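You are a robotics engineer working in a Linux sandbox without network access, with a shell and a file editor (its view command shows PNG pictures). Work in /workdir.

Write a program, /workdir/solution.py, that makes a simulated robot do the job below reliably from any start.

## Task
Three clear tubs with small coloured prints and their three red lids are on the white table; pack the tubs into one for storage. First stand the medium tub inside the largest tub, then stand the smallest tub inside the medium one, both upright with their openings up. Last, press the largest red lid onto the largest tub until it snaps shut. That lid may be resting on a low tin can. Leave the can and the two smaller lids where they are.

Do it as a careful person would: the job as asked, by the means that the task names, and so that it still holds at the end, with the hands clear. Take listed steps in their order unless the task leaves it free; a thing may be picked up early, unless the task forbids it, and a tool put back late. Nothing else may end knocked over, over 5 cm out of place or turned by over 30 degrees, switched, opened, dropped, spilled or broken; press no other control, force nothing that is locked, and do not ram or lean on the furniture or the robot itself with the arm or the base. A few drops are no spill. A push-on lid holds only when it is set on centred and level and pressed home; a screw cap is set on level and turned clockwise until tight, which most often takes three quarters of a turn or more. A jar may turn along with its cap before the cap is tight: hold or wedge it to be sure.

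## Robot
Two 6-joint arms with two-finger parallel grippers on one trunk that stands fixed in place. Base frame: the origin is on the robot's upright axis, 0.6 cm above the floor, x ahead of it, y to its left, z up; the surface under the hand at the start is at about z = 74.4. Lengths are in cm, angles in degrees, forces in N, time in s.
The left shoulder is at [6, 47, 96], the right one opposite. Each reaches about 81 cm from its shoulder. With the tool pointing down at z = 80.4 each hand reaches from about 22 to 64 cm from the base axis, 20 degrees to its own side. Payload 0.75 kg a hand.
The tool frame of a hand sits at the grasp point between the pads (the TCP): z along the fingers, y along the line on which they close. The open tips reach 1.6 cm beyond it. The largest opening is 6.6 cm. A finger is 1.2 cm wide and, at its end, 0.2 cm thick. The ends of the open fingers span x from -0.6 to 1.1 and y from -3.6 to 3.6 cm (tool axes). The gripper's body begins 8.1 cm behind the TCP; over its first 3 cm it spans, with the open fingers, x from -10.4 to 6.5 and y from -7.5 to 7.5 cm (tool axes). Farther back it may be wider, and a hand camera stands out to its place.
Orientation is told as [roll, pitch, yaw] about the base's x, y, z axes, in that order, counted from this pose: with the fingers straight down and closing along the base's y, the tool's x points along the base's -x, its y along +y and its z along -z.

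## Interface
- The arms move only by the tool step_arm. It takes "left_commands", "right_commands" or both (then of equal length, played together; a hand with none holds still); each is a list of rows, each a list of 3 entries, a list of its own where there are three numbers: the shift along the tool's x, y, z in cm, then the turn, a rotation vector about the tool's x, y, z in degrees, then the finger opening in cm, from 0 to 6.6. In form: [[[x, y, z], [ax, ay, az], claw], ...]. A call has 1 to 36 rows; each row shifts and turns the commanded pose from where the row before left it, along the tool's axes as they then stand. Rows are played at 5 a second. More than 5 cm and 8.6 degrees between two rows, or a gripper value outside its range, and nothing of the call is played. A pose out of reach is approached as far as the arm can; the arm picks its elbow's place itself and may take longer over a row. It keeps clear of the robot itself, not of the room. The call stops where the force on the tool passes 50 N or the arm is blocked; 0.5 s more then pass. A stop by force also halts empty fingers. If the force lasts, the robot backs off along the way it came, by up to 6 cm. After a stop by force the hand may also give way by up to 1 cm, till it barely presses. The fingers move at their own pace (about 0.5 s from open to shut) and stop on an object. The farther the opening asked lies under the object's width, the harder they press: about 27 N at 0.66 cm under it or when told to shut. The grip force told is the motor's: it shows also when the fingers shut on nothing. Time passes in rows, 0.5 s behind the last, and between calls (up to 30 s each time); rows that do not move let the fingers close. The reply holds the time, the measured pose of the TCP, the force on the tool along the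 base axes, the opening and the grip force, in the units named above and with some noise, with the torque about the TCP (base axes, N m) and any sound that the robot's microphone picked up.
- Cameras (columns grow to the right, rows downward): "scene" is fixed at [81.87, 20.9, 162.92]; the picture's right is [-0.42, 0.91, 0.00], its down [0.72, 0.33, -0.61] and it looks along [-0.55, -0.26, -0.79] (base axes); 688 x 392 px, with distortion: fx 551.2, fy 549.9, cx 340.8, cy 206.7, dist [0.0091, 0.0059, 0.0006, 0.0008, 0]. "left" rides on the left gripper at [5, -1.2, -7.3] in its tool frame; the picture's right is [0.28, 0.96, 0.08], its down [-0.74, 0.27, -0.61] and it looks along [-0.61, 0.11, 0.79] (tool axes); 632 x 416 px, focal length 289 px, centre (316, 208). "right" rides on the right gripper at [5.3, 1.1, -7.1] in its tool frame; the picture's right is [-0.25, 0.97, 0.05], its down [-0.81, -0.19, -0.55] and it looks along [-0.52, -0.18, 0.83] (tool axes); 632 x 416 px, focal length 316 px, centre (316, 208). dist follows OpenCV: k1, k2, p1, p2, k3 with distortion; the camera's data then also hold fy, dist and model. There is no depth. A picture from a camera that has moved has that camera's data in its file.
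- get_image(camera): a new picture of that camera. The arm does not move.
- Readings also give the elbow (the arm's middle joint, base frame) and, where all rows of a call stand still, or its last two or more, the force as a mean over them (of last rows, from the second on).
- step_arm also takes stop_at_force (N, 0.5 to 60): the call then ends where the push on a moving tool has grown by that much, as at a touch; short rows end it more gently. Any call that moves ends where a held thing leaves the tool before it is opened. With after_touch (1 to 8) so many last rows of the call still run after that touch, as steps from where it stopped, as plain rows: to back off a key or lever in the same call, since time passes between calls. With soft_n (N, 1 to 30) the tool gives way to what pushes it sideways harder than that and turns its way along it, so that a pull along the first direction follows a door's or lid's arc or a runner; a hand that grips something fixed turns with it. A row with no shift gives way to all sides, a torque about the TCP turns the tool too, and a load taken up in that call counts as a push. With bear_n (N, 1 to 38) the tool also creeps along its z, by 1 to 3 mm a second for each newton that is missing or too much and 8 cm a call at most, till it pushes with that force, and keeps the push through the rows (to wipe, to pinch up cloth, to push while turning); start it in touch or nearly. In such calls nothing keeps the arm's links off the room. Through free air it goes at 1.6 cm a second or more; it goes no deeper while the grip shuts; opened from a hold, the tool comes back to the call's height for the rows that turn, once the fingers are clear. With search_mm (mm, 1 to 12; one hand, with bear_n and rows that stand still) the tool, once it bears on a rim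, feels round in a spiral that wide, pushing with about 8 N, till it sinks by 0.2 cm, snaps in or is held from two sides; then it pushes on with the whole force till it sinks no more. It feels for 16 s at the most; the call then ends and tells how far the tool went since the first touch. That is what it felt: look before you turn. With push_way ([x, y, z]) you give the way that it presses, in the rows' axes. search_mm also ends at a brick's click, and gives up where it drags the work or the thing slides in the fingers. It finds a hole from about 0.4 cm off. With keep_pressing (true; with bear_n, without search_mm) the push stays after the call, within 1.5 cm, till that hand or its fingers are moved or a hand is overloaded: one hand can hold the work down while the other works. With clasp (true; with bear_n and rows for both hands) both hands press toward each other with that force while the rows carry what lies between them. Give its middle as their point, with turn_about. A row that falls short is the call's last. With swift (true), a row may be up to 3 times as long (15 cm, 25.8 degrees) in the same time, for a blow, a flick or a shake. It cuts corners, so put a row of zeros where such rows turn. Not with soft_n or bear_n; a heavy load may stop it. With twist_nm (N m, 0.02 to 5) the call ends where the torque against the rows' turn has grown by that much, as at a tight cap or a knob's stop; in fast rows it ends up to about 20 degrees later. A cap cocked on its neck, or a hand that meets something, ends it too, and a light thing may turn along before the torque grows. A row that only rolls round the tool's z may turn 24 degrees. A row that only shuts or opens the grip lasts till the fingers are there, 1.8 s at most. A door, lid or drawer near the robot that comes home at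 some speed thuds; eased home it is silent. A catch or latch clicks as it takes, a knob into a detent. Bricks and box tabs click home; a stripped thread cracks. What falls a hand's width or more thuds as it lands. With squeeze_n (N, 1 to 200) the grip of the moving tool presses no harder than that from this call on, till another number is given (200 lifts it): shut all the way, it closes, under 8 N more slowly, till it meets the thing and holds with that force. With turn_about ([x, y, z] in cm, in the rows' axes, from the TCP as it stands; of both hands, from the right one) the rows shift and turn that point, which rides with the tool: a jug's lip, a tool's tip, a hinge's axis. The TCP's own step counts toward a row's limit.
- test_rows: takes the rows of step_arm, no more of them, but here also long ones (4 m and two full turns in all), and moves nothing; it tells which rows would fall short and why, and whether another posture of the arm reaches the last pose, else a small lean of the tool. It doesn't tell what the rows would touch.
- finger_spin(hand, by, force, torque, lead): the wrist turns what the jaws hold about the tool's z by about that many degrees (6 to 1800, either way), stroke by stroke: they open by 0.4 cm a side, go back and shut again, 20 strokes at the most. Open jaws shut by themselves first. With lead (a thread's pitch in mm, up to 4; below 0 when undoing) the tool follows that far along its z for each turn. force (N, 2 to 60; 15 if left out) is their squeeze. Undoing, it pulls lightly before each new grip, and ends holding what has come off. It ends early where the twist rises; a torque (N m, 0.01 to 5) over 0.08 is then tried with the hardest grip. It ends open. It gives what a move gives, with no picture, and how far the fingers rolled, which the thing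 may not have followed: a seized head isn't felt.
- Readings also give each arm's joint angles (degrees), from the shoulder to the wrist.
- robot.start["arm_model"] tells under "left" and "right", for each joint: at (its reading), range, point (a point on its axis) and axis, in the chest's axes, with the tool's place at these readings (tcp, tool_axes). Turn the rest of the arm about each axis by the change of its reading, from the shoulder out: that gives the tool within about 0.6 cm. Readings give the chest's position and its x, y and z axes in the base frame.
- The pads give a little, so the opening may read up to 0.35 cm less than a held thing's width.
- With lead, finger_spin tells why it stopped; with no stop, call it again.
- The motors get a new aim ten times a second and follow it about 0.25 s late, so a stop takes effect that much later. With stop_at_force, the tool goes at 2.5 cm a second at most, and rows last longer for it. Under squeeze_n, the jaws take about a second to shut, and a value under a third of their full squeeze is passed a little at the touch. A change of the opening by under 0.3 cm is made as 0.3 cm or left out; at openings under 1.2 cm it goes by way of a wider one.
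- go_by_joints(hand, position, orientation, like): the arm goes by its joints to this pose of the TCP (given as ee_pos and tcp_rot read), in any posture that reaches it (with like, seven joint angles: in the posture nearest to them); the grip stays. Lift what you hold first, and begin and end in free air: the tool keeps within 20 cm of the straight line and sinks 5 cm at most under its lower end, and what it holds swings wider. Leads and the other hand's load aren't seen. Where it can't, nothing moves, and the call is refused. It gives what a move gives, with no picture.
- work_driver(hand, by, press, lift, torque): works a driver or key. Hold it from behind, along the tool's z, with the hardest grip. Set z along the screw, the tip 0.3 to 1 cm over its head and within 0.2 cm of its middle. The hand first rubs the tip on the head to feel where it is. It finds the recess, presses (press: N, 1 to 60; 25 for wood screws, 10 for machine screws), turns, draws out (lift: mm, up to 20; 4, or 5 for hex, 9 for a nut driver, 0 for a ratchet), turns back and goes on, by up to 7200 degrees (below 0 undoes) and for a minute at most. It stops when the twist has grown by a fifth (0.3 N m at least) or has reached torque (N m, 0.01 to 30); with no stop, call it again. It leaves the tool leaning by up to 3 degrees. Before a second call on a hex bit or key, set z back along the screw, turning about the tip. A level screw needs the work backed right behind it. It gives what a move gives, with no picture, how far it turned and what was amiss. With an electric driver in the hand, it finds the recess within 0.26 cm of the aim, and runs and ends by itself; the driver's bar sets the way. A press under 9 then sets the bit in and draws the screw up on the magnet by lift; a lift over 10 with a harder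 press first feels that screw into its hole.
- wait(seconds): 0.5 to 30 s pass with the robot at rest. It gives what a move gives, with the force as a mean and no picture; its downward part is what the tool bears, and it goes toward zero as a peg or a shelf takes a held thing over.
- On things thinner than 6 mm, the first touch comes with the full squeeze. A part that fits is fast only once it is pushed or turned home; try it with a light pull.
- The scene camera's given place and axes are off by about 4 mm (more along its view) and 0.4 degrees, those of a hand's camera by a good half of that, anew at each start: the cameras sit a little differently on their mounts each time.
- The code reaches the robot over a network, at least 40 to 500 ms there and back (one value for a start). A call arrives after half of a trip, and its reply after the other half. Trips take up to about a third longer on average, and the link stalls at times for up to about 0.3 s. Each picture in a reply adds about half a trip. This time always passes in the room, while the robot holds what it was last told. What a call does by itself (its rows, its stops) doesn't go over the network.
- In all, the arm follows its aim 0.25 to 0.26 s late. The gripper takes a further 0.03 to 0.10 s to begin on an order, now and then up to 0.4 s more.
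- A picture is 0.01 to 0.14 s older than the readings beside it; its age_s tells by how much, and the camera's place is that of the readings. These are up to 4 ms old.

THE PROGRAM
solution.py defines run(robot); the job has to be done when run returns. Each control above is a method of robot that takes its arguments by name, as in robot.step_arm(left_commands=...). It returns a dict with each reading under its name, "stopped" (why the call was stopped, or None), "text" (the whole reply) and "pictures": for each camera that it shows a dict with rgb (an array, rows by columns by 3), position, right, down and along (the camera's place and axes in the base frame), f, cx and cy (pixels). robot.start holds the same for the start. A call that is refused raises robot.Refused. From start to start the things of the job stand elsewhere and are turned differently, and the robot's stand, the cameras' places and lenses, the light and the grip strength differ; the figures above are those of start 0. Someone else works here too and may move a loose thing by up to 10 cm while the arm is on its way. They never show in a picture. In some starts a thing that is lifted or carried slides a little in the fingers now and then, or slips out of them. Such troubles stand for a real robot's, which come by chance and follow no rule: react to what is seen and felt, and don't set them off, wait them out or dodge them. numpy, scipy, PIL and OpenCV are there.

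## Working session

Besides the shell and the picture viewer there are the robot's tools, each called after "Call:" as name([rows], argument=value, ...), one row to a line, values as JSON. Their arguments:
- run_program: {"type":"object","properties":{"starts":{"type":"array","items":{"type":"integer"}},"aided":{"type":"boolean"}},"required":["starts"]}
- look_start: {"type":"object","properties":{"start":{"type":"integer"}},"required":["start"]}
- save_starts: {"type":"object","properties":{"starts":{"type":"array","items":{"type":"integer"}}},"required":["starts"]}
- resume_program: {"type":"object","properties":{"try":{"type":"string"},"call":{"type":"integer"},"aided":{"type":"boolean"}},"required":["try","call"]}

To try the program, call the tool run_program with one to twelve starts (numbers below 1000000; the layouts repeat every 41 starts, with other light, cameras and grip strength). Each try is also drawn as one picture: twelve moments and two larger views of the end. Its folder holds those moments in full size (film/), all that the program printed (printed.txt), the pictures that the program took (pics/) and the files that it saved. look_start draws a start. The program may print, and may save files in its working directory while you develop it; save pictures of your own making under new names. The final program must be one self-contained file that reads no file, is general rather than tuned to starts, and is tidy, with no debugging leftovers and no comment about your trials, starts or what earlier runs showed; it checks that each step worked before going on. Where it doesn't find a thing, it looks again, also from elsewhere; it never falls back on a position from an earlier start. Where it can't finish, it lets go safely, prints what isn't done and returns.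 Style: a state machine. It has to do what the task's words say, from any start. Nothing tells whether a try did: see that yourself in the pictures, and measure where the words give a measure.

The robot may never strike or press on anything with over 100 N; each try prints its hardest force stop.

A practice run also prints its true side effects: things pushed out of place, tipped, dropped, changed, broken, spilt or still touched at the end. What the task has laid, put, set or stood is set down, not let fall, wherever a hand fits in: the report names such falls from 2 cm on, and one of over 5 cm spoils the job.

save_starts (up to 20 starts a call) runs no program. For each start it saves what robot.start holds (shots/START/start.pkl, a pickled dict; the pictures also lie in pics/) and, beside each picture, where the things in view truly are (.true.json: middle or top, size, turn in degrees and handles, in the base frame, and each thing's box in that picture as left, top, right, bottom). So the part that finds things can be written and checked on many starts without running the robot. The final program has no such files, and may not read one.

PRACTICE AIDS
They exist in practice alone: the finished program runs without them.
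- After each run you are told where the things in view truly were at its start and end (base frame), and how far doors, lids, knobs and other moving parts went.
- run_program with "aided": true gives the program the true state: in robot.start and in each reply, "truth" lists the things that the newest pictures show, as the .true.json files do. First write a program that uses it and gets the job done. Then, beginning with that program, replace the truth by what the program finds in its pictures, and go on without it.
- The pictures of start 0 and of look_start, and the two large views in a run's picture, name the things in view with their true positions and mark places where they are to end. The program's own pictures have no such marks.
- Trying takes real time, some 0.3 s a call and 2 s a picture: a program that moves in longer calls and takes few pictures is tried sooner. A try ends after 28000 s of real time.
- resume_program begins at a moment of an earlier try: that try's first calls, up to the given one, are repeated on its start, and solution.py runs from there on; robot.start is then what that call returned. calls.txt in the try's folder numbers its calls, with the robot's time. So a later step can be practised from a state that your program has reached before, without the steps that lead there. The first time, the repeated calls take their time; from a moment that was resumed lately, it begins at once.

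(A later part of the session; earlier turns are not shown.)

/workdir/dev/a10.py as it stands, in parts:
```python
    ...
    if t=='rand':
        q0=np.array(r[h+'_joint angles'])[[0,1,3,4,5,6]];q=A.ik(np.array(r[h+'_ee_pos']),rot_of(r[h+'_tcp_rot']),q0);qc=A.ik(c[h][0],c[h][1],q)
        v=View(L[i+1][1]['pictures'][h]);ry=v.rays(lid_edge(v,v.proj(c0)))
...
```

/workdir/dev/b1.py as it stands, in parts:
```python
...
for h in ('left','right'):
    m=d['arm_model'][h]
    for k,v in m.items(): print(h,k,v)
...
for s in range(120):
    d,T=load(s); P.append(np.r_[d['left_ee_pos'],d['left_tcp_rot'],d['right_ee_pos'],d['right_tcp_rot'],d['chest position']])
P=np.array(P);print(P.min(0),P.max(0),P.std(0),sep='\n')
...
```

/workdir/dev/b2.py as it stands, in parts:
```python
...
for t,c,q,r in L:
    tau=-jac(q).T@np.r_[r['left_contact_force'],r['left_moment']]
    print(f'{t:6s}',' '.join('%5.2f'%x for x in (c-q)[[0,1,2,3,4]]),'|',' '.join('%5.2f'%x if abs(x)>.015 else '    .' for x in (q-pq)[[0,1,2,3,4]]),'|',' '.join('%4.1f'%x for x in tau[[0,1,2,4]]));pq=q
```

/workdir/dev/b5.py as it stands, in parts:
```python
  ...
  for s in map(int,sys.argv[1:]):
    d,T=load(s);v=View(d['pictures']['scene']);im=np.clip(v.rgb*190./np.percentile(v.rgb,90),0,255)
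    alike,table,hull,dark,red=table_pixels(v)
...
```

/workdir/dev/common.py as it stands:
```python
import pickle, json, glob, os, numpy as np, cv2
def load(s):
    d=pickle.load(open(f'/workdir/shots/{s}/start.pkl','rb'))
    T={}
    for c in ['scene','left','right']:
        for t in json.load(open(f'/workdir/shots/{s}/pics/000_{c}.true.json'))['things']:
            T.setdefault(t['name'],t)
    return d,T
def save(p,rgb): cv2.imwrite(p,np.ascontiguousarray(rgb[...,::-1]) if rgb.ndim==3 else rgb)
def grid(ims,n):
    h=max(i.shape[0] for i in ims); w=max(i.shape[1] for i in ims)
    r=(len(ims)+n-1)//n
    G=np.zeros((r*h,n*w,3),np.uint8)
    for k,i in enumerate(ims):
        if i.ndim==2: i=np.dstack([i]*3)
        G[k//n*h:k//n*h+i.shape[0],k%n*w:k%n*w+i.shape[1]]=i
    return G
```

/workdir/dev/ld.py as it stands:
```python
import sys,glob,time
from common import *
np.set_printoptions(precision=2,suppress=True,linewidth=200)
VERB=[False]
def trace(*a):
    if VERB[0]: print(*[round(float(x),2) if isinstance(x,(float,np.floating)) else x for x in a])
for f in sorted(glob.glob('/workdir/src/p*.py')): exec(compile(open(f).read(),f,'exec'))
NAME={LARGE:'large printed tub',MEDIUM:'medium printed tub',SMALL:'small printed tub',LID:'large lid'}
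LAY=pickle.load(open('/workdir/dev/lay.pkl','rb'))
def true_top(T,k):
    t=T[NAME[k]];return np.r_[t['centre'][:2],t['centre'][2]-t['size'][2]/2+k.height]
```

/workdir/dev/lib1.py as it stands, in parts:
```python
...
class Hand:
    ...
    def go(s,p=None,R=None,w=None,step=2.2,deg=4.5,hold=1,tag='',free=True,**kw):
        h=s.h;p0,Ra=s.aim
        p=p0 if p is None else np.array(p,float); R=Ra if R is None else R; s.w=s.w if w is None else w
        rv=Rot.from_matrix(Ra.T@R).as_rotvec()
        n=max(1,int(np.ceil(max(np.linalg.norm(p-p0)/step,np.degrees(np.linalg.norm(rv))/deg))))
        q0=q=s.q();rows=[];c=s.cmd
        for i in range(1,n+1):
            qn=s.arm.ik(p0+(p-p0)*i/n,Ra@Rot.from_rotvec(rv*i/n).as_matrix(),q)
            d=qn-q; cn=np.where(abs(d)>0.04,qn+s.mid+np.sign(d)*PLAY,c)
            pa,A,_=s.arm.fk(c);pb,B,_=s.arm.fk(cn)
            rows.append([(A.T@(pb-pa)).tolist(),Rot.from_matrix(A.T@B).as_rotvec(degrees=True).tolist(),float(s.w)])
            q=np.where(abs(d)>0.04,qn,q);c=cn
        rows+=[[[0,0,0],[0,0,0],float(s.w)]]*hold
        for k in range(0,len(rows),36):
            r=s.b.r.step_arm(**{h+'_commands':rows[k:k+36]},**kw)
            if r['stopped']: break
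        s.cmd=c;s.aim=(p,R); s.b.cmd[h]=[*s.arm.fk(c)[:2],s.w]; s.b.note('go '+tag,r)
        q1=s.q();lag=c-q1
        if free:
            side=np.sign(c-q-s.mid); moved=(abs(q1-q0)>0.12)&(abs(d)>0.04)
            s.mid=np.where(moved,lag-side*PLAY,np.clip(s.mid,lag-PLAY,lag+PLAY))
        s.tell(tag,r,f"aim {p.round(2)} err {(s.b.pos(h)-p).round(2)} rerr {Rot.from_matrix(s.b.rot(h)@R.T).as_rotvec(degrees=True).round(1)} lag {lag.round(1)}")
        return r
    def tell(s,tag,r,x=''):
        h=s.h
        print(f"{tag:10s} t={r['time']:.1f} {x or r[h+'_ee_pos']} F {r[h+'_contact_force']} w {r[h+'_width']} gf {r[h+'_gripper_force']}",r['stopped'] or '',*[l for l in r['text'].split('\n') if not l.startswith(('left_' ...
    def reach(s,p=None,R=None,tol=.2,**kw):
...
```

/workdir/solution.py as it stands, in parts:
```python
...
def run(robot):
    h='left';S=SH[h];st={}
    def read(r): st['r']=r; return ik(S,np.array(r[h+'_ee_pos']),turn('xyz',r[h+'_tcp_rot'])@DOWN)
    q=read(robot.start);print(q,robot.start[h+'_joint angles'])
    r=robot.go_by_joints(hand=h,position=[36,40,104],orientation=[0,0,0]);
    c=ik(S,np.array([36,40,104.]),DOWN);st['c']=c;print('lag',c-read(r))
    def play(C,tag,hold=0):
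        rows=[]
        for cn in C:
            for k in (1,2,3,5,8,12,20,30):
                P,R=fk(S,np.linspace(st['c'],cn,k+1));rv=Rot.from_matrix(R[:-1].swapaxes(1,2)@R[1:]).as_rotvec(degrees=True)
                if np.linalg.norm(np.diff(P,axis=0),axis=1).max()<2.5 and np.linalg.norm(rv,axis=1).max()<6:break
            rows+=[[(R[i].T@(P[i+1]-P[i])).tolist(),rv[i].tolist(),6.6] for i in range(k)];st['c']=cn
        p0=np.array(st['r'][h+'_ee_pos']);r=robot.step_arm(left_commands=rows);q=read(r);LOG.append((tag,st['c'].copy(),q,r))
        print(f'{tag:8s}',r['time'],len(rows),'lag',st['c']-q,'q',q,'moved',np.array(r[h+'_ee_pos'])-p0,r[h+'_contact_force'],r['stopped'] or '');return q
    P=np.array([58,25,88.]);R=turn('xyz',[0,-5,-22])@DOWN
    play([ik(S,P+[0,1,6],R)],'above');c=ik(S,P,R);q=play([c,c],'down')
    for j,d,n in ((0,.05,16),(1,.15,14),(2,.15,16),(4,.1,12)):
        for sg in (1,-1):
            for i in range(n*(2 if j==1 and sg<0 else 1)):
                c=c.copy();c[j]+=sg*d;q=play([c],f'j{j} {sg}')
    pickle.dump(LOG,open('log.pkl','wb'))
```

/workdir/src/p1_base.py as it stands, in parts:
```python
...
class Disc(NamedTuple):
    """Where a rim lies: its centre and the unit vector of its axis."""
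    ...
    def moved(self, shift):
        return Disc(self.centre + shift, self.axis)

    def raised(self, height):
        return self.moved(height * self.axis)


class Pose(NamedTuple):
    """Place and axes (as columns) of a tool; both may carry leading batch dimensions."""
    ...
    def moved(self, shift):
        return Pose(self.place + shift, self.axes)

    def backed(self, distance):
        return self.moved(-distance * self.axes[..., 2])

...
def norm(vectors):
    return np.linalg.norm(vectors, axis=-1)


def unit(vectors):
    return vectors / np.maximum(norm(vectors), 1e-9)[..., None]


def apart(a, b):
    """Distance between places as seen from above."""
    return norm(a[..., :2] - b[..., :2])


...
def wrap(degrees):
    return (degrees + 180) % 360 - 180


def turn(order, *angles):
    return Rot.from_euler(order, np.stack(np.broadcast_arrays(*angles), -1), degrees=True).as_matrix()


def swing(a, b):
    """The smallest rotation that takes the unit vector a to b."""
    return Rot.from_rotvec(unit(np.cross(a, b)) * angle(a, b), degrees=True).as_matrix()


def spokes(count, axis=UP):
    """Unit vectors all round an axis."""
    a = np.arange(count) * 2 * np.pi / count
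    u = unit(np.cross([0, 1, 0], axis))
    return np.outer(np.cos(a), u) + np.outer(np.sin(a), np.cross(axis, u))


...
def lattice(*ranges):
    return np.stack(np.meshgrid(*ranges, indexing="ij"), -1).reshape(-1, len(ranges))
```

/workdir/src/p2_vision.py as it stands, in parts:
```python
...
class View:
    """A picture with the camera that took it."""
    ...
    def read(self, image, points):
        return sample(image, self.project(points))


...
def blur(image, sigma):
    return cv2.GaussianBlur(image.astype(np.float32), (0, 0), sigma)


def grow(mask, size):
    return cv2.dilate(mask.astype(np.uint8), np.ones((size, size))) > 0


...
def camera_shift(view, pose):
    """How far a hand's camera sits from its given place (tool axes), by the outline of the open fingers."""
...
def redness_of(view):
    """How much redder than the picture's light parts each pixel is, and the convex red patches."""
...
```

View /workdir/dev/t.png

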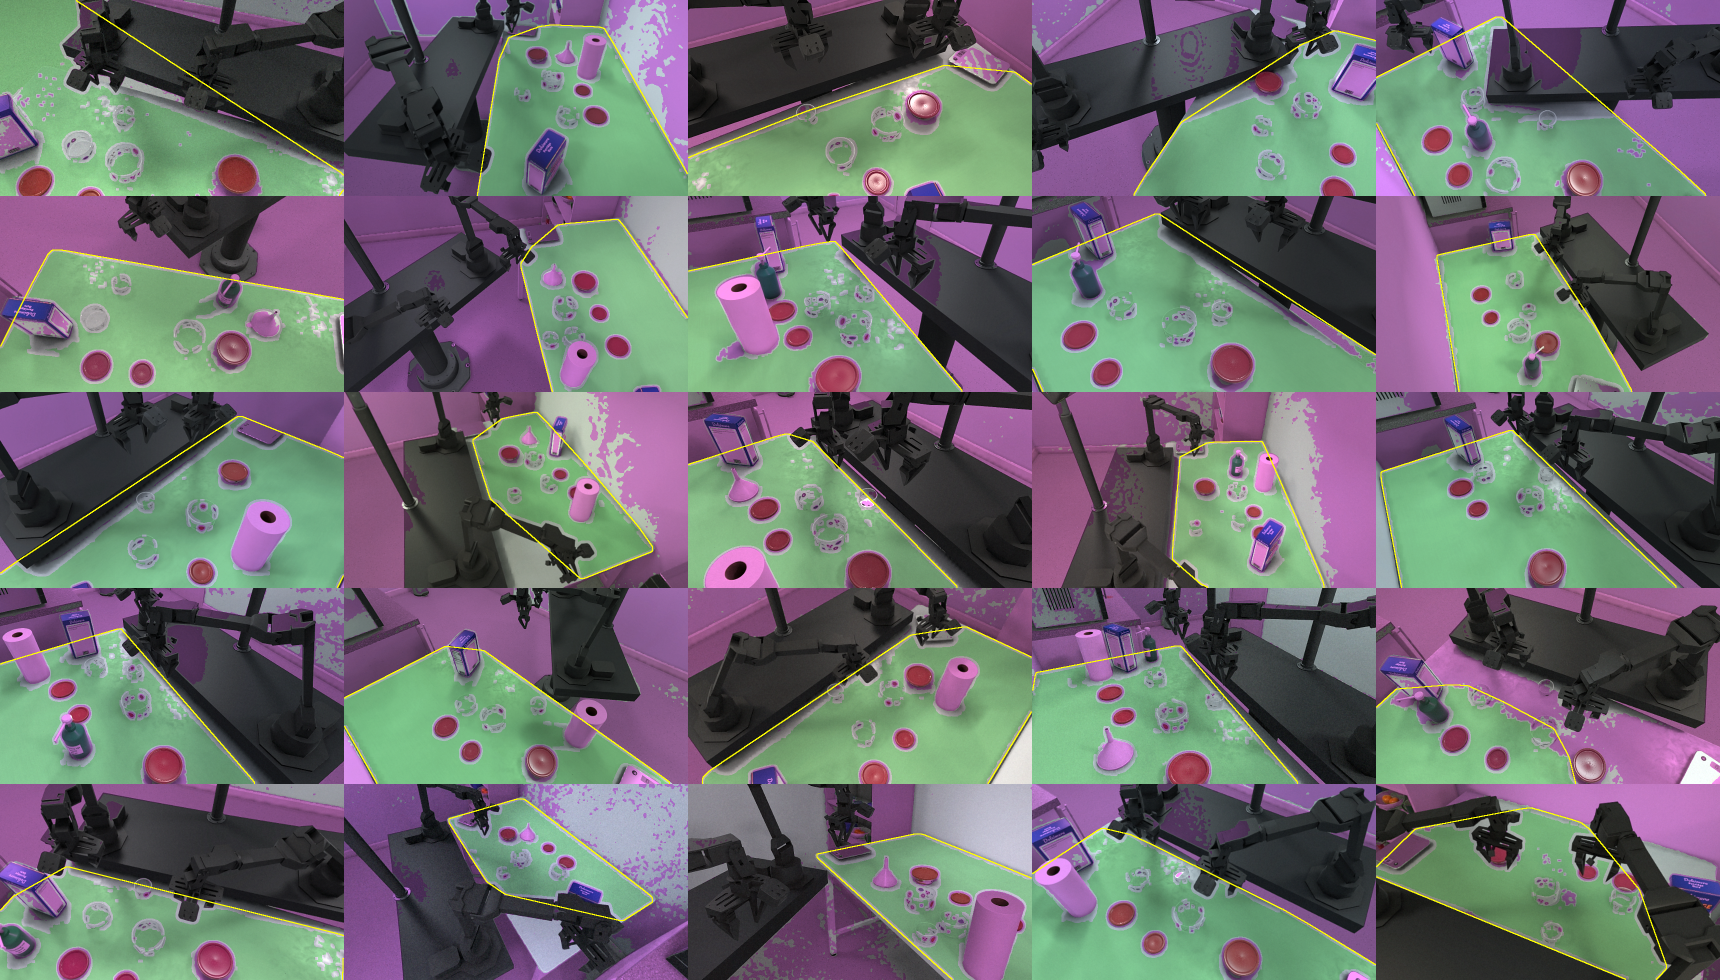

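```bash
cd /workdir/src; cat > p3_room.py <<'E'
# ------------------------------------------------------------------------------------------------
# The room
# ------------------------------------------------------------------------------------------------

class Ground(NamedTuple):
    """Masks of a picture: the table's outline, what is low or bare, and what is too dark to tell."""
    outline: np.ndarray
    low: np.ndarray
    dark: np.ndarray


def find_ground(view):
    """Grow the table from around the red lids over everything that is smooth and light; None without a lid."""
    image = blur(view.rgb, 1.5) + 8
    light = np.log(image.mean(2))
    tint = np.dstack([np.log(image[..., 2] / image[..., :2].mean(2)), np.log(image[..., 0] / image[..., 1])])
    red = cv2.morphologyEx(redness_of(view)[1], cv2.MORPH_OPEN, np.ones((9, 9)))
    bright = light > np.percentile(light, 85) - 0.8
    edges = ((ndi.gaussian_gradient_magnitude(light, 1.0) > 0.02)
             | (ndi.gaussian_gradient_magnitude(tint[..., 0], 2.0) > 0.005))
    labels, count = ndi.label(~grow(edges | ~bright, 5))
    votes = np.bincount(labels[grow(red, 61) & ~grow(red, 21)], minlength=count + 1)
    votes[0] = 0
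    if votes.max() < 100:
        return None
    table = (votes > 0.15 * votes.max())[labels]
    weight = blur(table, 20)[..., None] + 1e-3
    expected = (blur(tint * table[..., None], 20) + 1e-3 * np.median(tint[table], 0)) / weight
    unlike = norm(blur(tint - expected, 1.0))
    outline = np.zeros(light.shape, np.uint8)
    cv2.fillConvexPoly(outline, cv2.convexHull(cv2.findNonZero(grow(table, 9).astype(np.uint8))), 1)
    dark = grow(~grow(bright | (unlike > 0.25), 5), 11)
    foreign = grow(~grow((unlike < 0.028) | table | dark | grow(red, 15), 7), 7)
    foreign = ~grow(~grow(foreign, 15), 15) & ~table
    return Ground(outline > 0, ~foreign & ~dark, dark)


class Room:
    """What the arms have to keep clear of: the robot's own platform, and whatever stands tall on the table."""
    CELL = 1.5
    CORNER = np.array([-30.0, -141.0, TABLE])
    SHAPE = (92, 189, 32)
    PLATFORM = np.array([[-25.0, -61.0, 70.0], [19.0, 61.0, 83.5]])

    def __init__(self):
        self.cells = self.CORNER + self.CELL * np.moveaxis(np.indices(self.SHAPE), 0, -1)
        self.bare = np.zeros(self.SHAPE[:2], bool)
        self.covered = np.zeros(self.SHAPE[:2], bool)
        self.possible = self.cells[..., 2] <= TABLE + TALL
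        self.to_solid = self.to_unseen = np.full(self.SHAPE, 99.0)

    def carve(self, view, ground):
        """Things stand on the table, so a column is empty from the lowest cell up that shows bare table."""
        outline, low, dark = (view.read(mask.astype(np.float32), self.cells) > 0.5 for mask in ground)
        empty = np.logical_or.accumulate(outline & low, axis=2)
        self.possible &= ~empty
        self.bare |= empty[..., 0]
        self.covered |= (outline & ~low & ~dark)[..., 0]
        tall = self.possible & self.possible[..., 6:7]
        self.to_solid, self.to_unseen = (
            ndi.distance_transform_edt(~cells, self.CELL) if cells.any() else np.full(self.SHAPE, 99.0)
            for cells in (tall & self.covered[..., None], tall))

    def look_up(self, field, points):
        index = np.moveaxis((points - self.CORNER) / self.CELL, -1, 0)
        return ndi.map_coordinates(field, index[:field.ndim], order=1, mode="nearest")

    def to_platform(self, points):
        return norm(points - np.clip(points, *self.PLATFORM))

    def crowding(self, points, radii):
        """A cost that grows as a set of balls (last axis) nears anything tall, unseen or of the robot."""
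        solid, unseen, platform = ((distance - radii).min(-1) for distance in (
            self.look_up(self.to_solid, points), self.look_up(self.to_unseen, points), self.to_platform(points)))
        return (shortfall(solid, 8, 3) + 0.5 * np.minimum(shortfall(unseen, 3, 5), 1.5)
                + shortfall(platform, 4, 2) + np.where(platform < 0.5, np.inf, 0))

    def free_spots(self, radius, taken):
        """Places on the bare table with room for a thing of this radius."""
        spots = self.cells[::2, ::2, 0].reshape(-1, 3)
        good = self.look_up(ndi.distance_transform_edt(self.bare, self.CELL), spots) > radius + 3
        for centre in taken:
            good &= apart(spots, centre) > radius + 11
        return spots[good]


def shortfall(value, wanted, scale):
    """A cost of zero from the wanted value up, and of one at a scale below it."""
    return (np.maximum(wanted - value, 0) / scale) ** 2


E
cat > p4_arm.py <<'E'
# ------------------------------------------------------------------------------------------------
# The arms
# ------------------------------------------------------------------------------------------------

UPPER_ARM, FOREARM, WRIST, ELBOW_OFFSET = 30.6, 30.0, 19.98, 11.3
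DOWN = np.diag([-1.0, 1.0, -1.0])  # tool axes at zero roll, pitch and yaw
FLANGE = turn("zy", 0, -90) @ DOWN
JOINT_RANGE = np.array([[-170, -70, 25, -110, 16, -172], [170, 68, 165, 110, 124, 172]])
FINGERS_OPEN = 6.6
HAND_BALLS = np.array([  # x, y, z in tool axes, and radius
    [0.3, 0, 0.5, 1.3], [0.3, 0, -2, 2.4], [0, 0, -5.5, 3.8], [0, 5.5, -9.8, 2.5], [0, -5.5, -9.8, 2.5],
    [-7.6, 0, -10, 3.2], [-3, 0, -11.5, 3.5], [4, 0, -9.7, 2.8], [0, 0, -15, 4], [0, 0, -20, 4]])


class Setback(Exception):
    """A step did not work out as planned."""


class Arm:
    """Kinematics of one arm.

    A station gives a pose as the wrist's bearing, distance and height from the shoulder, the tool's roll and
    pitch, and its yaw against that bearing. Straight lines between stations keep a held thing level.
    """

    def __init__(self, shoulder):
        self.shoulder = shoulder

    def station_of(self, pose):
        x, y, z = np.moveaxis(pose.backed(WRIST).place - self.shoulder, -1, 0)
        roll, pitch, yaw = Rot.from_matrix(pose.axes @ DOWN).as_euler("xyz", degrees=True).T
        bearing = np.degrees(np.arctan2(y, x))
        return np.stack([bearing, np.hypot(x, y), z, roll, pitch, wrap(yaw - bearing)], -1)

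    @staticmethod
    def joints_at(station):
        bearing, out, up, roll, pitch, yaw = station.T
        reach, rise = np.hypot(out, up), np.degrees(np.arctan2(up, out))
        upper, fore = (rise + side * np.degrees(np.arccos(np.clip((a * a + reach ** 2 - b * b) / (2 * a * reach), -1, 1)))
                       for side, a, b in ((1, UPPER_ARM, FOREARM), (-1, FOREARM, UPPER_ARM)))
        wrist = Rot.from_matrix(turn("zy", 0, fore) @ turn("xyz", roll, pitch, yaw) @ DOWN @ FLANGE.T)
        arm = np.stack([bearing, 90 - ELBOW_OFFSET - upper, upper - fore + ELBOW_OFFSET], -1)
        return np.concatenate([arm, wrist.as_euler("XYX", degrees=True)], -1)

    def elbow_at(self, joints):
        return self.shoulder + UPPER_ARM * turn("ZY", joints[..., 0], joints[..., 1] + ELBOW_OFFSET - 90)[..., 0]

    def pose_at(self, joints):
        fore = turn("ZY", joints[..., 0], joints[..., 1] + joints[..., 2] - 90)
        axes = fore @ turn("XYX", *joints.T[3:]) @ FLANGE
        return Pose(self.elbow_at(joints) + FOREARM * fore[..., 0] + WRIST * axes[..., 2], axes)

    def balls_at(self, joints, load):
        """Balls that cover the hand, its load (balls in tool axes) and the arm's links, for rows of joints."""
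        pose, elbow, balls = self.pose_at(joints), self.elbow_at(joints), np.r_[HAND_BALLS, load]
        links = [elbow + (end - elbow) * share for end, shares in (
            (pose.backed(WRIST).place, np.arange(0, 1, 0.15)), (self.shoulder, (0.2, 0.4))) for share in shares]
        points = np.concatenate([pose.place[:, None] + balls[:, :3] @ pose.axes.swapaxes(1, 2), np.stack(links, 1)], 1)
        return points, np.r_[balls[:, 3], np.full(len(links), 3.5)]


def joint_margin(joints):
    return np.minimum(joints - JOINT_RANGE[0], JOINT_RANGE[1] - joints).min(-1)


def stride(a, b):
    """How many rows a straight move between two stations takes at full pace."""
    bearing, out, up, roll, pitch, yaw = b - a
    shift = norm([np.radians(bearing) * (max(a[1], b[1]) + 5), out, up])
    return max(shift / 2.5, norm([roll, pitch]) / 4, abs(yaw) / 7, abs(yaw + bearing) / 7)


def sweep(stations, pace=1.0):
    """The stations of every row on the way through the given ones, the first included."""
    legs = [np.linspace(a, b, int(stride(a, b) / pace) + 2)[1:] for a, b in zip(stations, stations[1:])]
    return np.concatenate([[stations[0]], *legs])


class Link:
    """The robot, with its latest readings."""

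    def __init__(self, robot):
        self.robot = robot
        self.reply = robot.start

    def call(self, control, **arguments):
        self.reply = getattr(self.robot, control)(**arguments)
        return self.reply

    def picture(self, camera):
        return self.robot.get_image(camera=camera)["pictures"][camera]


class Hand(Arm):
    """One arm in motion. Its soft joints trail their command, so each is led by the lag that it has shown."""

    def __init__(self, link, side):
        start = link.robot.start
        super().__init__(np.add(start["chest position"], start["arm_model"][side]["point"][1]))
        self.link, self.side = link, side
        self.camera_shift = camera_shift(View(start["pictures"][side]), self.pose)
        self.opening = FINGERS_OPEN
        self.lags = np.array([[-0.18, -2.7, -0.7, -0.1, -0.3, -0.2], [0.18, -0.1, 0.1, 0.1, 0.25, 0.2]])
        self.command = self.joints

    def reading(self, name):
        return np.array(self.link.reply[f"{self.side}_{name}"], float)

    @property
    def pose(self):
        return Pose(self.reading("ee_pos"), turn("xyz", *self.reading("tcp_rot")) @ DOWN)

    @property
    def station(self):
        return self.station_of(self.pose)

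    @property
    def joints(self):
        return self.joints_at(self.station)

    def view(self):
        return View(self.link.picture(self.side), self.pose.axes @ self.camera_shift)

    def anchor(self):
        """Rise a little by an absolute move, after which the commanded pose is known exactly."""
        pose = self.pose.moved(2 * UP)
        try:
            self.link.call("go_by_joints", hand=self.side, position=pose.place.tolist(),
                           orientation=self.reading("tcp_rot").tolist(), like=self.reading("joint angles").tolist())
        except self.link.robot.Refused:
            pose = self.pose
        self.command = self.joints_at(self.station_of(pose))

    @staticmethod
    def lag_scale(joints):
        """The shoulder's lag grows with the arm's overhang; the other joints' lags stay as they are."""
        overhang = (UPPER_ARM * np.sin(np.radians(joints[..., 1] + ELBOW_OFFSET))
                    + FOREARM * np.sin(np.radians(joints[..., 1] + joints[..., 2])))
        return np.where(np.arange(6) == 1, overhang[..., None] / 55, 1.0)

    def rows_through(self, commands, longest=4.5, widest=8.0):
        """Rows from the present command through the given ones, cut into pieces that the robot accepts."""
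        chain = [self.command]
        for joints in commands:
            a, b = self.pose_at(chain[-1]), self.pose_at(joints)
            swivel = np.degrees(Rot.from_matrix(a.axes.T @ b.axes).magnitude())
            pieces = int(max(norm(b.place - a.place) / longest, swivel / widest)) + 1
            chain += list(np.linspace(chain[-1], joints, pieces + 1)[1:])
        places, axes = self.pose_at(np.array(chain))
        shifts = np.einsum("nij,ni->nj", axes[:-1], np.diff(places, axis=0))
        turns = Rot.from_matrix(axes[:-1].swapaxes(1, 2) @ axes[1:]).as_rotvec(degrees=True)
        return [[s.tolist(), t.tolist(), float(self.opening)] for s, t in zip(shifts.round(6), turns.round(6))]

    def accepts(self, stations):
        """Whether the robot itself finds a way through these stations in reach and clear of its body."""
        rows = self.rows_through(self.joints_at(sweep([self.station, *stations], 4.0))[1:], 99, 180)
        try:
            return "short" not in self.link.robot.test_rows(**{f"{self.side}_commands": rows})["text"]
        except self.link.robot.Refused:
            return True

    def play(self, commands):
        rows = self.rows_through(commands)
        for first in range(0, len(rows), 36):
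            reply = self.link.call("step_arm", **{f"{self.side}_commands": rows[first:first + 36]})
            if reply["stopped"]:
                self.command = self.joints
                raise Setback(f"the {self.side} arm {reply['stopped']}")
            if "out of reach" in reply["text"]:
                self.anchor()
                raise Setback(f"the {self.side} arm fell short of its way")
        self.command = commands[-1]

    def follow(self, stations, pace=1.0, touching=False):
        """Move through stations. Unless the hand may be touching something, the lags are learned anew."""
        path = self.joints_at(sweep([self.station, *stations], pace))
        if joint_margin(path[-1]) < 0:
            raise Setback(f"a pose is beyond the {self.side} arm")
        way = np.clip(np.diff(path, axis=0) / 0.05, -1, 1)
        lead = (self.lags.mean(0) + way * np.diff(self.lags, axis=0) / 2) * self.lag_scale(path[1:])
        self.play([*(path[1:] + lead), path[-1] + lead[-1]])
        trace('  move', self.side, self.pose.place, 'err', self.pose.place - self.pose_at(path[-1]).place, 'lag', self.command - self.joints, 'way', way[-1].round(), 'F', self.reading('contact_force'), 'w', self.reading('width'), 'j4 %.0f' % path[-1, 2], record=('lag', path[-2], path[-1], self.command, self.joints, touching))
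        if not touching:
            lag = (self.command - self.joints) / self.lag_scale(path[-1])
            self.lags += 0.5 * np.clip(lag - self.lags, -0.8, 0.8) * (way[-1] == [[-1], [1]])

    def glide(self, pose, pace=0.6, touching=False):
        self.follow([self.station_of(pose)], pace, touching)

    def settle(self, pose, tolerance, tries=4):
        """Go to a pose, and again until the readings are within the tolerance of it."""
        for _ in range(tries):
            self.glide(pose)
            if norm(self.pose.place - pose.place) < tolerance:
                break

    def relax(self):
        """Command the pose that the arm is in, so that it no longer pushes."""
        self.play([self.joints + self.lags.mean(0) * self.lag_scale(self.joints)])

    def grip(self, opening):
        self.opening = opening
        self.play([self.command] * 3)
        trace('  grip', opening, self.pose.place, 'w', self.reading('width'), self.reading('gripper_force'))


E
cat > p5_plan.py <<'E'
# ------------------------------------------------------------------------------------------------
# Planning
# ------------------------------------------------------------------------------------------------

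CRUISE = 9.5      # height above the table at which a carried thing's foot clears the tubs
STANDOFF = 11.0   # from how far back along the fingers a thing is looked at
NO_LOAD = np.zeros((0, 4))


def fingertip(lean):
    """The lowest point between the fingertips, in tool axes, when the tool leans so far about its y."""
    return np.array([0.27 + 0.47 * np.clip(lean / 10, -1, 1), 0, 1.6])


class Hold(NamedTuple):
    """A way to hold a thing: the hand, its lean, and the thing's disc in tool axes."""
    hand: Hand
    lean: float
    disc: Disc

    @classmethod
    def at(cls, hand, lean, offset, bite):
        """The fingertips lie so far below the rim's plane, and the centre lies offset along the tool's y."""
        axis = UP @ turn("zy", 0, -lean) @ DOWN
        return cls(hand, lean, Disc(fingertip(lean) + [0, offset, 0], axis).raised(bite))

    def pose(self, disc, yaw):
        """The tool's pose, for one yaw or many, when the held thing lies at this disc."""
        level = turn("zy", 0, -self.lean) @ DOWN
        axes = swing(UP, disc.axis) @ turn("zy", yaw, 0) @ swing(level @ self.disc.axis, UP) @ level
        return Pose(disc.centre - axes @ self.disc.centre, axes)

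    def aside(self, pose, distance):
        """The pose shifted toward the held thing's side, which bares what lay under that thing to the camera."""
        return pose.moved(distance * np.sign(self.disc.centre[1]) * unit(pose.axes[..., 1] * [1, 1, 0]))

    def balls(self, kind):
        size = max(kind.height / 2, 1.5)
        ring = self.disc.raised(-kind.height / 2).centre + spokes(6, self.disc.axis) * (kind.radius + 0.7 - size)
        return np.c_[ring, np.full(6, size)]


class Transfer(NamedTuple):
    """How a thing gets from its place to a goal."""
    cost: float
    hold: Hold
    pick_yaw: float
    place_yaw: float
    goal: Disc


def hover(kind, disc, table):
    """The shift that lifts a thing from a disc to its carrying height."""
    return max(table + CRUISE + kind.height - disc.centre[2], 2.5) * UP


def peek(kind):
    """How far aside a held thing has to be for the large tub to be seen past it."""
    return kind.radius + 3.5


class Planner:
    """Chooses holds, poses and ways by their reach and their distance from everything else."""
    LEANS = (0, 10, -10, 18, -18, 25, -25, 31, -31, -37)
    YAWS = np.arange(0.0, 360, 10)

    def __init__(self, hands, room, places):
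        self.hands, self.room, self.places = hands, room, places
        self.table = TABLE
        self.shunned = []

    def shun(self, pose):
        """Make poses like this one dearer from now on."""
        self.shunned.append(pose)

    def cost(self, hand, stations, load=NO_LOAD, handled=()):
        """What speaks against each station; the handled things are meant to be close to the fingers."""
        joints = hand.joints_at(stations)
        margin = joint_margin(joints)
        points, radii = hand.balls_at(joints, load)
        cost = self.room.crowding(points, radii) + shortfall(margin, 20, 16) + np.where(margin < 3, np.inf, 0)
        tool = slice(0, len(HAND_BALLS) + len(load))
        cost += shortfall((apart(points, hand.shoulder) - radii)[:, tool].min(1), 12, 2)
        for kind, disc in self.places.items():
            some = slice(3, len(HAND_BALLS)) if kind in handled else tool
            beside = np.maximum(apart(points[:, some], disc.centre) - kind.radius - 0.4, 0)
            above = np.maximum(points[:, some, 2] - disc.centre[2], 0)
            cost += shortfall((np.hypot(beside, above) - radii[some]).min(1), 2, 0.8)
        return cost

    def pose_cost(self, hand, poses, load=NO_LOAD, handled=()):
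        """For each yaw, the cost of the worst of these poses."""
        cost = np.max([self.cost(hand, hand.station_of(pose), load, handled) for pose in poses], 0)
        for other in self.shunned:
            alike = np.einsum("nij,ij->n", poses[0].axes, other.axes) > 2.3
            cost += 0.8 * alike * (apart(poses[0].place, other.place) < 12)
        return cost + 0.2 * (hand.station_of(poses[0])[:, 5] / 160) ** 2

    def transfers(self, kind, source, goal, onto_tub):
        """Ways to pinch a thing at the source and set it down at the goal, the best first."""
        options = []
        for hand in self.hands:
            if max(apart(hand.shoulder, disc.centre) for disc in (source, goal)) > 76:
                continue
            for lean, side in lattice(self.LEANS, (1, -1)):
                hold = Hold.at(hand, lean, side * kind.radius, kind.bite)
                load, handled = hold.balls(kind), (kind, LARGE)
                pick, place = hold.pose(source, self.YAWS), hold.pose(goal, self.YAWS)
                above = place.moved(hover(kind, goal, self.table))
                picking = np.maximum(
                    self.pose_cost(hand, [pick.moved(hover(kind, source, self.table))], load, (kind,)),
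                    self.pose_cost(hand, [pick, pick.backed(STANDOFF)], NO_LOAD, self.around(source)))
                placing = self.pose_cost(hand, [place, above, hold.aside(above, peek(kind) * onto_tub)], load, handled)
                swivel = abs(hand.station_of(pick)[:, None, 5] - hand.station_of(place)[:, 5])
                total = picking[:, None] + placing + swivel / 600 + (lean / (24 if lean > 0 else 32)) ** 2
                i, j = np.unravel_index(total.argmin(), total.shape)
                options.append(Transfer(total[i, j], hold, self.YAWS[i], self.YAWS[j], goal))
        return sorted((o for o in options if np.isfinite(o.cost)), key=lambda o: o.cost)

    def around(self, disc):
        """The things that lie in, on or around the one at this disc."""
        return [kind for kind, other in self.places.items() if apart(other.centre, disc.centre) < LARGE.radius]

    def relays(self, kind, source, goal, taken):
        """Ways to a free spot on the table from which the goal can be served, costed for both legs."""
        spots = self.room.free_spots(kind.radius, taken)
        first, second = (min(self.hands, key=lambda h: apart(h.shoulder, disc.centre)) for disc in (source, goal))
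        strain = np.maximum(abs(apart(spots, first.shoulder) - 42), abs(apart(spots, second.shoulder) - 42))
        strain += 3 * self.room.crowding(spots[:, None] + 10 * UP, 10)
        options = []
        for _ in range(min(4, len(spots))):
            spot = Disc(np.r_[spots[strain.argmin(), :2], self.table + kind.height])
            strain[apart(spots, spot.centre) < 7] += 99
            for onward in self.transfers(kind, spot, goal, True)[:1]:
                options += [o._replace(cost=o.cost + onward.cost + 3) for o in self.transfers(kind, source, spot, False)]
        return options

    def pointings(self, disc, standoff):
        """Holds and yaws with which shut fingers point at a disc's centre, and from the standoff: the best first."""
        options = []
        for hand in self.hands:
            for lean in (0, 6, 12, 18, 24, 30, 36):
                hold = Hold.at(hand, lean, 0, 0)
                pose = hold.pose(disc, self.YAWS)
                cost = self.pose_cost(hand, [pose, pose.backed(standoff)], NO_LOAD, self.around(disc)) + (lean / 24) ** 2
                options.append((cost.min(), hold, self.YAWS[cost.argmin()]))
        return [option[1:] for option in sorted(options, key=lambda o: o[0]) if np.isfinite(option[0])]

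    def route(self, hand, start, end, load=NO_LOAD):
        """Stations that lead from start to end: directly, or by a swing that is higher or nearer to the shoulder."""
        routes = [[end]]
        for rise, out in lattice((0, 5, 10, 16, 22), (0, 1, 22, 30, 38, 46, 54)):
            legs = np.array([start, start, end, end])
            legs[:, 2] = max(start[2], end[2]) + rise
            legs[1:3, 1] = (start[1], end[1])[out] if out < 2 else out
            legs[:, 1] = np.minimum(legs[:, 1], np.sqrt(max(58 ** 2 - legs[0, 2] ** 2, 1)))
            routes += [[*legs[1:3], end], [*legs, end]]

        def dearness(stations):
            path = sweep([start, *stations])
            cost = self.cost(hand, path[1:], load)
            return cost.max() + 0.1 * cost.sum() + 0.02 * len(path)

        return min(routes, key=dearness)


E
cd ../dev; sed -i 's/^def trace(\*a):/def trace(*a,record=None):/' ld.py; cat > b6.py <<'E'
from ld import *
SH={'left':np.array([6,47,96.]),'right':np.array([6,-47,96.])}
def true_clear(T,points,radii):
    best=(99,'')
    for n,t in T.items():
        if t['size'][2]<8: continue
        c=np.array(t['centre']);h=np.array(t['size'])/2;q=(points-c)@turn('zy',t['yaw'],0)
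        if 'box' in n: d=norm(np.maximum(abs(q)-h,0))
        elif 'funnel' in n: d=np.min([np.hypot(np.maximum(norm(q[...,:2])-r,0),np.maximum(q[...,2]+h[2]-z,0)) for r,z in ((6.7,1),(4,4),(1,12.5))],0)
        elif 'liquid' in n: d=np.hypot(np.maximum(norm(q[...,:2])-6,0),np.maximum(q[...,2]+h[2]-19,0))
        else: d=np.hypot(np.maximum(norm(q[...,:2])-h[0],0),np.maximum(q[...,2]-h[2],0))
        best=min(best,((d-radii).min(),n.split()[-1]))
    return best
if __name__=='__main__':
  ims=[];LE=pickle.load(open('leads.pkl','rb'))
  for s in eval(sys.argv[1]):
    d,_=load(s);T=LAY[s%41];v=View(d['pictures']['scene']);t0=time.time();g=find_ground(v);room=Room()
    if g is None: print(s,'no ground')
    else: room.carve(v,g)
    im=np.clip(v.rgb*190./np.percentile(v.rgb,90),0,255)
    if g: im[g.low&g.outline]*=[.7,1,.7];im[~g.low&~g.dark]*=[1,.6,1]
    ims.append(cv2.resize(im.astype(np.uint8),None,fx=.5,fy=.5,interpolation=cv2.INTER_AREA))
    hands=[Arm(SH[h]) for h in SH]
    for h,n in zip(hands,SH): h.side=n
    places={k:Disc(true_top(T,k) if NAME[k] in T else max((l for l in LE[s] if l[1]==k.name),key=lambda l:l[0])[2]+UP) for k in NAME}
    pl=Planner(hands,room,places);out=[];taken=[l[2] for l in LE[s] if l[1]=='large lid']+[p.centre for p in places.values()]
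    for k,dz in ((MEDIUM,-.9),(SMALL,-1.8),(LID,.8)):
        goal=places[LARGE].raised(dz)
        for leg in range(2):
            o=pl.transfers(k,places[k],goal,True)
            if not o or o[0].cost>4: o=sorted(o+pl.relays(k,places[k],goal,taken),key=lambda o:o.cost)
            if not o: out.append(k.name+' NONE');break
            o=o[0];H=o.hold.hand;src=places.pop(k);a=o.hold.pose(src,o.pick_yaw);b=o.hold.pose(o.goal,o.place_yaw);a2=a.moved(hover(k,src,75));b2=b.moved(hover(k,o.goal,75));b3=o.hold.aside(b2,peek(k)*(o.goal is goal))
            st=H.station_of;rt=pl.route(H,st(a2),st(b3),o.hold.balls(k));park=np.array([0,24,32,0,0,0.])
            p1=sweep([park,*pl.route(H,park,st(a.backed(11))),st(a)]);p2=sweep([st(a),st(a2),*rt,st(b2),st(b)])
            c=min(true_clear(T,*H.balls_at(H.joints_at(p1),NO_LOAD)),true_clear(T,*H.balls_at(H.joints_at(p2),o.hold.balls(k))))
            out.append(f"{k.name[0] if k is not LID else 'L'} {H.side[0]} c{o.cost:.1f} l{o.hold.lean:.0f} y{st(a)[5]:.0f}/{st(b)[5]:.0f} m{joint_margin(H.joints_at(np.r_[p1,p2])).min():.0f}"+(f" rt{len(rt)}" if len(rt)>1 else '')+(f" !{c[1]} {c[0]:.1f}" if c[0]<4 else ''))
            if o.goal is goal: break
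            places[k]=o.goal
    p=pl.pointings(places[LARGE],8)
    print(s,' | '.join(out),'| P',(p[0][0].hand.side[0],p[0][0].lean) if p else None,'%.1fs'%(time.time()-t0))
  save('t.png',grid(ims[:30],5))
E
python3 b6.py 'range(41)'
```

```text
0 m r c0.5 l10 y-30/6 m14 | s r c0.5 l10 y24/4 m13 | L l c3.5 l0 y81/76 m24 | L r c0.4 l10 y-12/7 m15 | P ('r', 12) 2.4s
1 m r c2.5 l-37 y124/170 m6 | s r c2.3 l-37 y-110/-161 m10 | L l c2.6 l-37 y-108/-170 m7 | P ('r', 36) 1.1s
2 m r c2.2 l-37 y-104/-166 m11 | s r c2.9 l-37 y-112/-165 m11 | L l c1.7 l-31 y121/165 m12 | P ('l', 30) 1.1s
3 m l c0.8 l-18 y131/105 m14 | s l c0.8 l0 y39/38 m11 | L l c0.0 l0 y4/4 m25 | P ('l', 0) 1.2s
4 m l c0.2 l0 y75/73 m15 | s l c0.0 l0 y2/1 m28 | large lid NONE | P ('l', 0) 1.7s
5 m r c1.3 l0 y14/-8 m20 rt3 !liquid 3.4 | s r c0.3 l0 y-2/-10 m18 !liquid 3.9 | L r c0.3 l0 y6/8 m25 rt3 | P ('r', 0) 0.9s
6 m r c0.0 l0 y-2/1 m21 | s r c0.7 l0 y-27/-30 m21 | L l c2.0 l-37 y-109/-166 m12 | P ('r', 0) 1.1s
7 m r c0.7 l-18 y-118/-114 m15 | s r c0.0 l0 y9/8 m18 | L r c1.3 l-18 y-78/-115 m13 rt3 | P ('r', 0) 0.9s
8 m r c0.2 l10 y5/4 m16 | s l c2.3 l10 y34/35 m15 rt3 | L l c0.0 l0 y-0/2 m29 | P ('l', 0) 1.1s
9 m l c5.7 l-31 y-136/-102 m13 rt3 | s l c0.4 l10 y37/37 m16 rt3 | L l c0.4 l10 y34/35 m16 rt3 | P ('l', 0) 1.8s
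10 m r c0.3 l10 y-2/-4 m15 | s r c1.2 l10 y-10/-6 m13 | L l c0.8 l18 y-41/-4 m15 | P ('r', 12) 1.2s
11 m r c0.2 l10 y-6/-6 m19 | s r c3.0 l10 y66/-7 m18 rt3 | L l c0.8 l18 y56/8 m16 | P ('r', 12) 0.9s
12 m r c4.9 l10 y-56/-52 m25 | m l c1.4 l25 y1/8 m14 | s l c1.2 l-25 y103/162 m14 | L l c1.3 l25 y-61/-4 m16 | P ('l', 24) 1.8s
13 m r c0.0 l0 y1/-0 m21 | s r c0.0 l0 y2/-2 m21 | L l c1.8 l-31 y-33/-167 m10 | P ('r', 0) 1.0s
14 m r c0.9 l18 y-2/-5 m12 | s r c1.0 l18 y-1/4 m12 | L l c4.8 l0 y-20/8 m19 | L r c1.8 l-31 y154/150 m11 | P ('r', 18) 2.7s
15 m l c1.6 l-31 y-155/-109 m13 | s l c2.2 l10 y-30/-12 m19 | L l c0.2 l0 y-4/-4 m14 rt3 | P ('l', 6) 1.5s
16 m r c1.9 l-37 y124/155 m14 | s r c1.9 l-37 y-84/-163 m14 | L l c7.0 l-10 y114/28 m20 | L r c3.5 l-37 y131/169 m8 rt3 | P ('r', 30) 1.3s
17 m r c5.2 l0 y0/-4 m26 | m l c2.2 l-37 y134/161 m13 | s l c2.3 l-37 y-142/-158 m11 | L l c3.0 l-37 y-81/-160 m10 rt3 | P ('l', 30) 1.8s
18 m r c1.8 l-37 y106/158 m15 | s l c0.3 l10 y-8/12 m19 | L l c0.2 l10 y-26/-1 m19 rt3 | P ('l', 6) 0.9s
19 m r c8.4 l25 y23/-4 m10 | m l c3.6 l-37 y133/-158 m11 rt3 | s r c6.5 l-37 y-88/166 m3 rt3 | L l c3.0 l-37 y-135/-159 m13 rt3 | P ('l', 36) 3.1s
20 m r c0.4 l10 y-11/-9 m15 | s r c0.8 l10 y-110/3 m17 | L l c2.1 l-37 y-81/-159 m12 | P ('r', 6) 0.9s
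21 m r c1.4 l-31 y94/158 m15 | s r c1.4 l-31 y-104/-163 m15 | L l c0.2 l10 y-0/2 m21 | P ('l', 6) 0.9s
22 m r c0.7 l18 y26/-2 m16 | s r c0.8 l18 y16/-3 m15 | L l c4.0 l-37 y103/172 m7 rt3 | P ('r', 18) 1.6s
23 m r c0.8 l18 y28/-1 m15 | s r c0.9 l18 y24/-2 m14 | L l c2.7 l-37 y-133/-163 m13 | P ('r', 18) 1.0s
24 m r c1.5 l-31 y-97/-163 m14 !liquid 2.1 | s l c1.2 l10 y42/13 m17 | L l c0.2 l10 y0/1 m20 | P ('l', 6) 0.9s
25 m r c5.4 l-37 y-158/-129 m12 | m l c0.3 l10 y7/2 m17 !box 3.4 | s l c0.6 l18 y18/15 m18 | L l c0.3 l10 y0/2 m18 !box 3.6 | P ('l', 12) 2.0s
26 m r c3.2 l0 y-74/-60 m16 | m l c0.0 l0 y-2/-2 m23 | s l c2.0 l-31 y-157/-105 m9 | L l c0.0 l0 y-1/-0 m30 | P ('l', 0) 1.9s
27 m l c1.5 l-25 y145/105 m10 rt3 | s l c0.8 l0 y34/30 m21 | L l c0.1 l0 y-6/-1 m24 | P ('l', 0) 1.0s
28 m r c1.4 l-31 y84/158 m15 | s l c0.3 l10 y-5/3 m19 | L l c0.2 l10 y-4/2 m21 | P ('l', 6) 0.9s
29 m r c5.5 l-25 y-145/-114 m12 | m l c1.2 l-31 y-124/-138 m19 | s l c1.4 l-25 y-155/-139 m13 rt3 | L l c1.3 l-25 y-69/-141 m13 rt3 | P ('l', 18) 1.4s
30 m r c0.1 l0 y-8/-3 m16 !box -0.4 | s r c0.1 l0 y-1/-4 m16 | L l c1.2 l25 y24/-1 m16 | P ('r', 0) 0.9s
31 m r c0.6 l18 y-31/-10 m18 | s r c0.6 l10 y28/-1 m12 | L l c0.2 l10 y11/8 m22 | P ('l', 6) 1.0s
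32 m l c0.4 l10 y-53/-46 m14 | s l c0.0 l0 y0/-3 m22 | L l c0.4 l0 y-3/-1 m24 | P ('l', 0) 0.9s
33 m l c1.3 l-25 y-144/-109 m12 | s l c0.0 l0 y-2/-1 m24 | L l c0.0 l0 y3/9 m25 rt3 | P ('l', 0) 1.1s
34 m l c2.6 l-37 y153/123 m7 | s l c6.7 l0 y-13/-11 m16 | L l c0.7 l0 y71/70 m25 rt3 | P ('l', 0) 2.3s
35 m r c0.7 l18 y-50/9 m18 | s r c0.7 l18 y34/-5 m17 | L l c1.0 l18 y5/5 m12 | P ('r', 18) 1.0s
36 m r c1.5 l-31 y-109/-161 m14 | s l c2.2 l10 y-22/2 m11 | L l c0.4 l10 y-15/1 m14 | P ('l', 12) 1.0s
37 m r c1.3 l25 y-63/3 m17 | s l c0.8 l10 y-25/-16 m18 | L l c0.2 l10 y4/4 m22 | P ('l', 6) 0.9s
38 m r c0.0 l0 y4/3 m28 | s r c1.4 l0 y40/41 m22 | L r c2.2 l-31 y155/86 m8 | P ('r', 0) 1.1s
39 m r c4.7 l-37 y158/154 m15 rt3 | s r c2.2 l-31 y-80/-165 m12 | L l c3.0 l-37 y-135/-167 m13 rt3 | P ('r', 30) 1.9s
40 m r c1.2 l25 y1/2 m15 | s l c0.7 l-18 y140/124 m15 | L l c0.2 l0 y1/3 m15 | P ('l', 6) 0.9s
```

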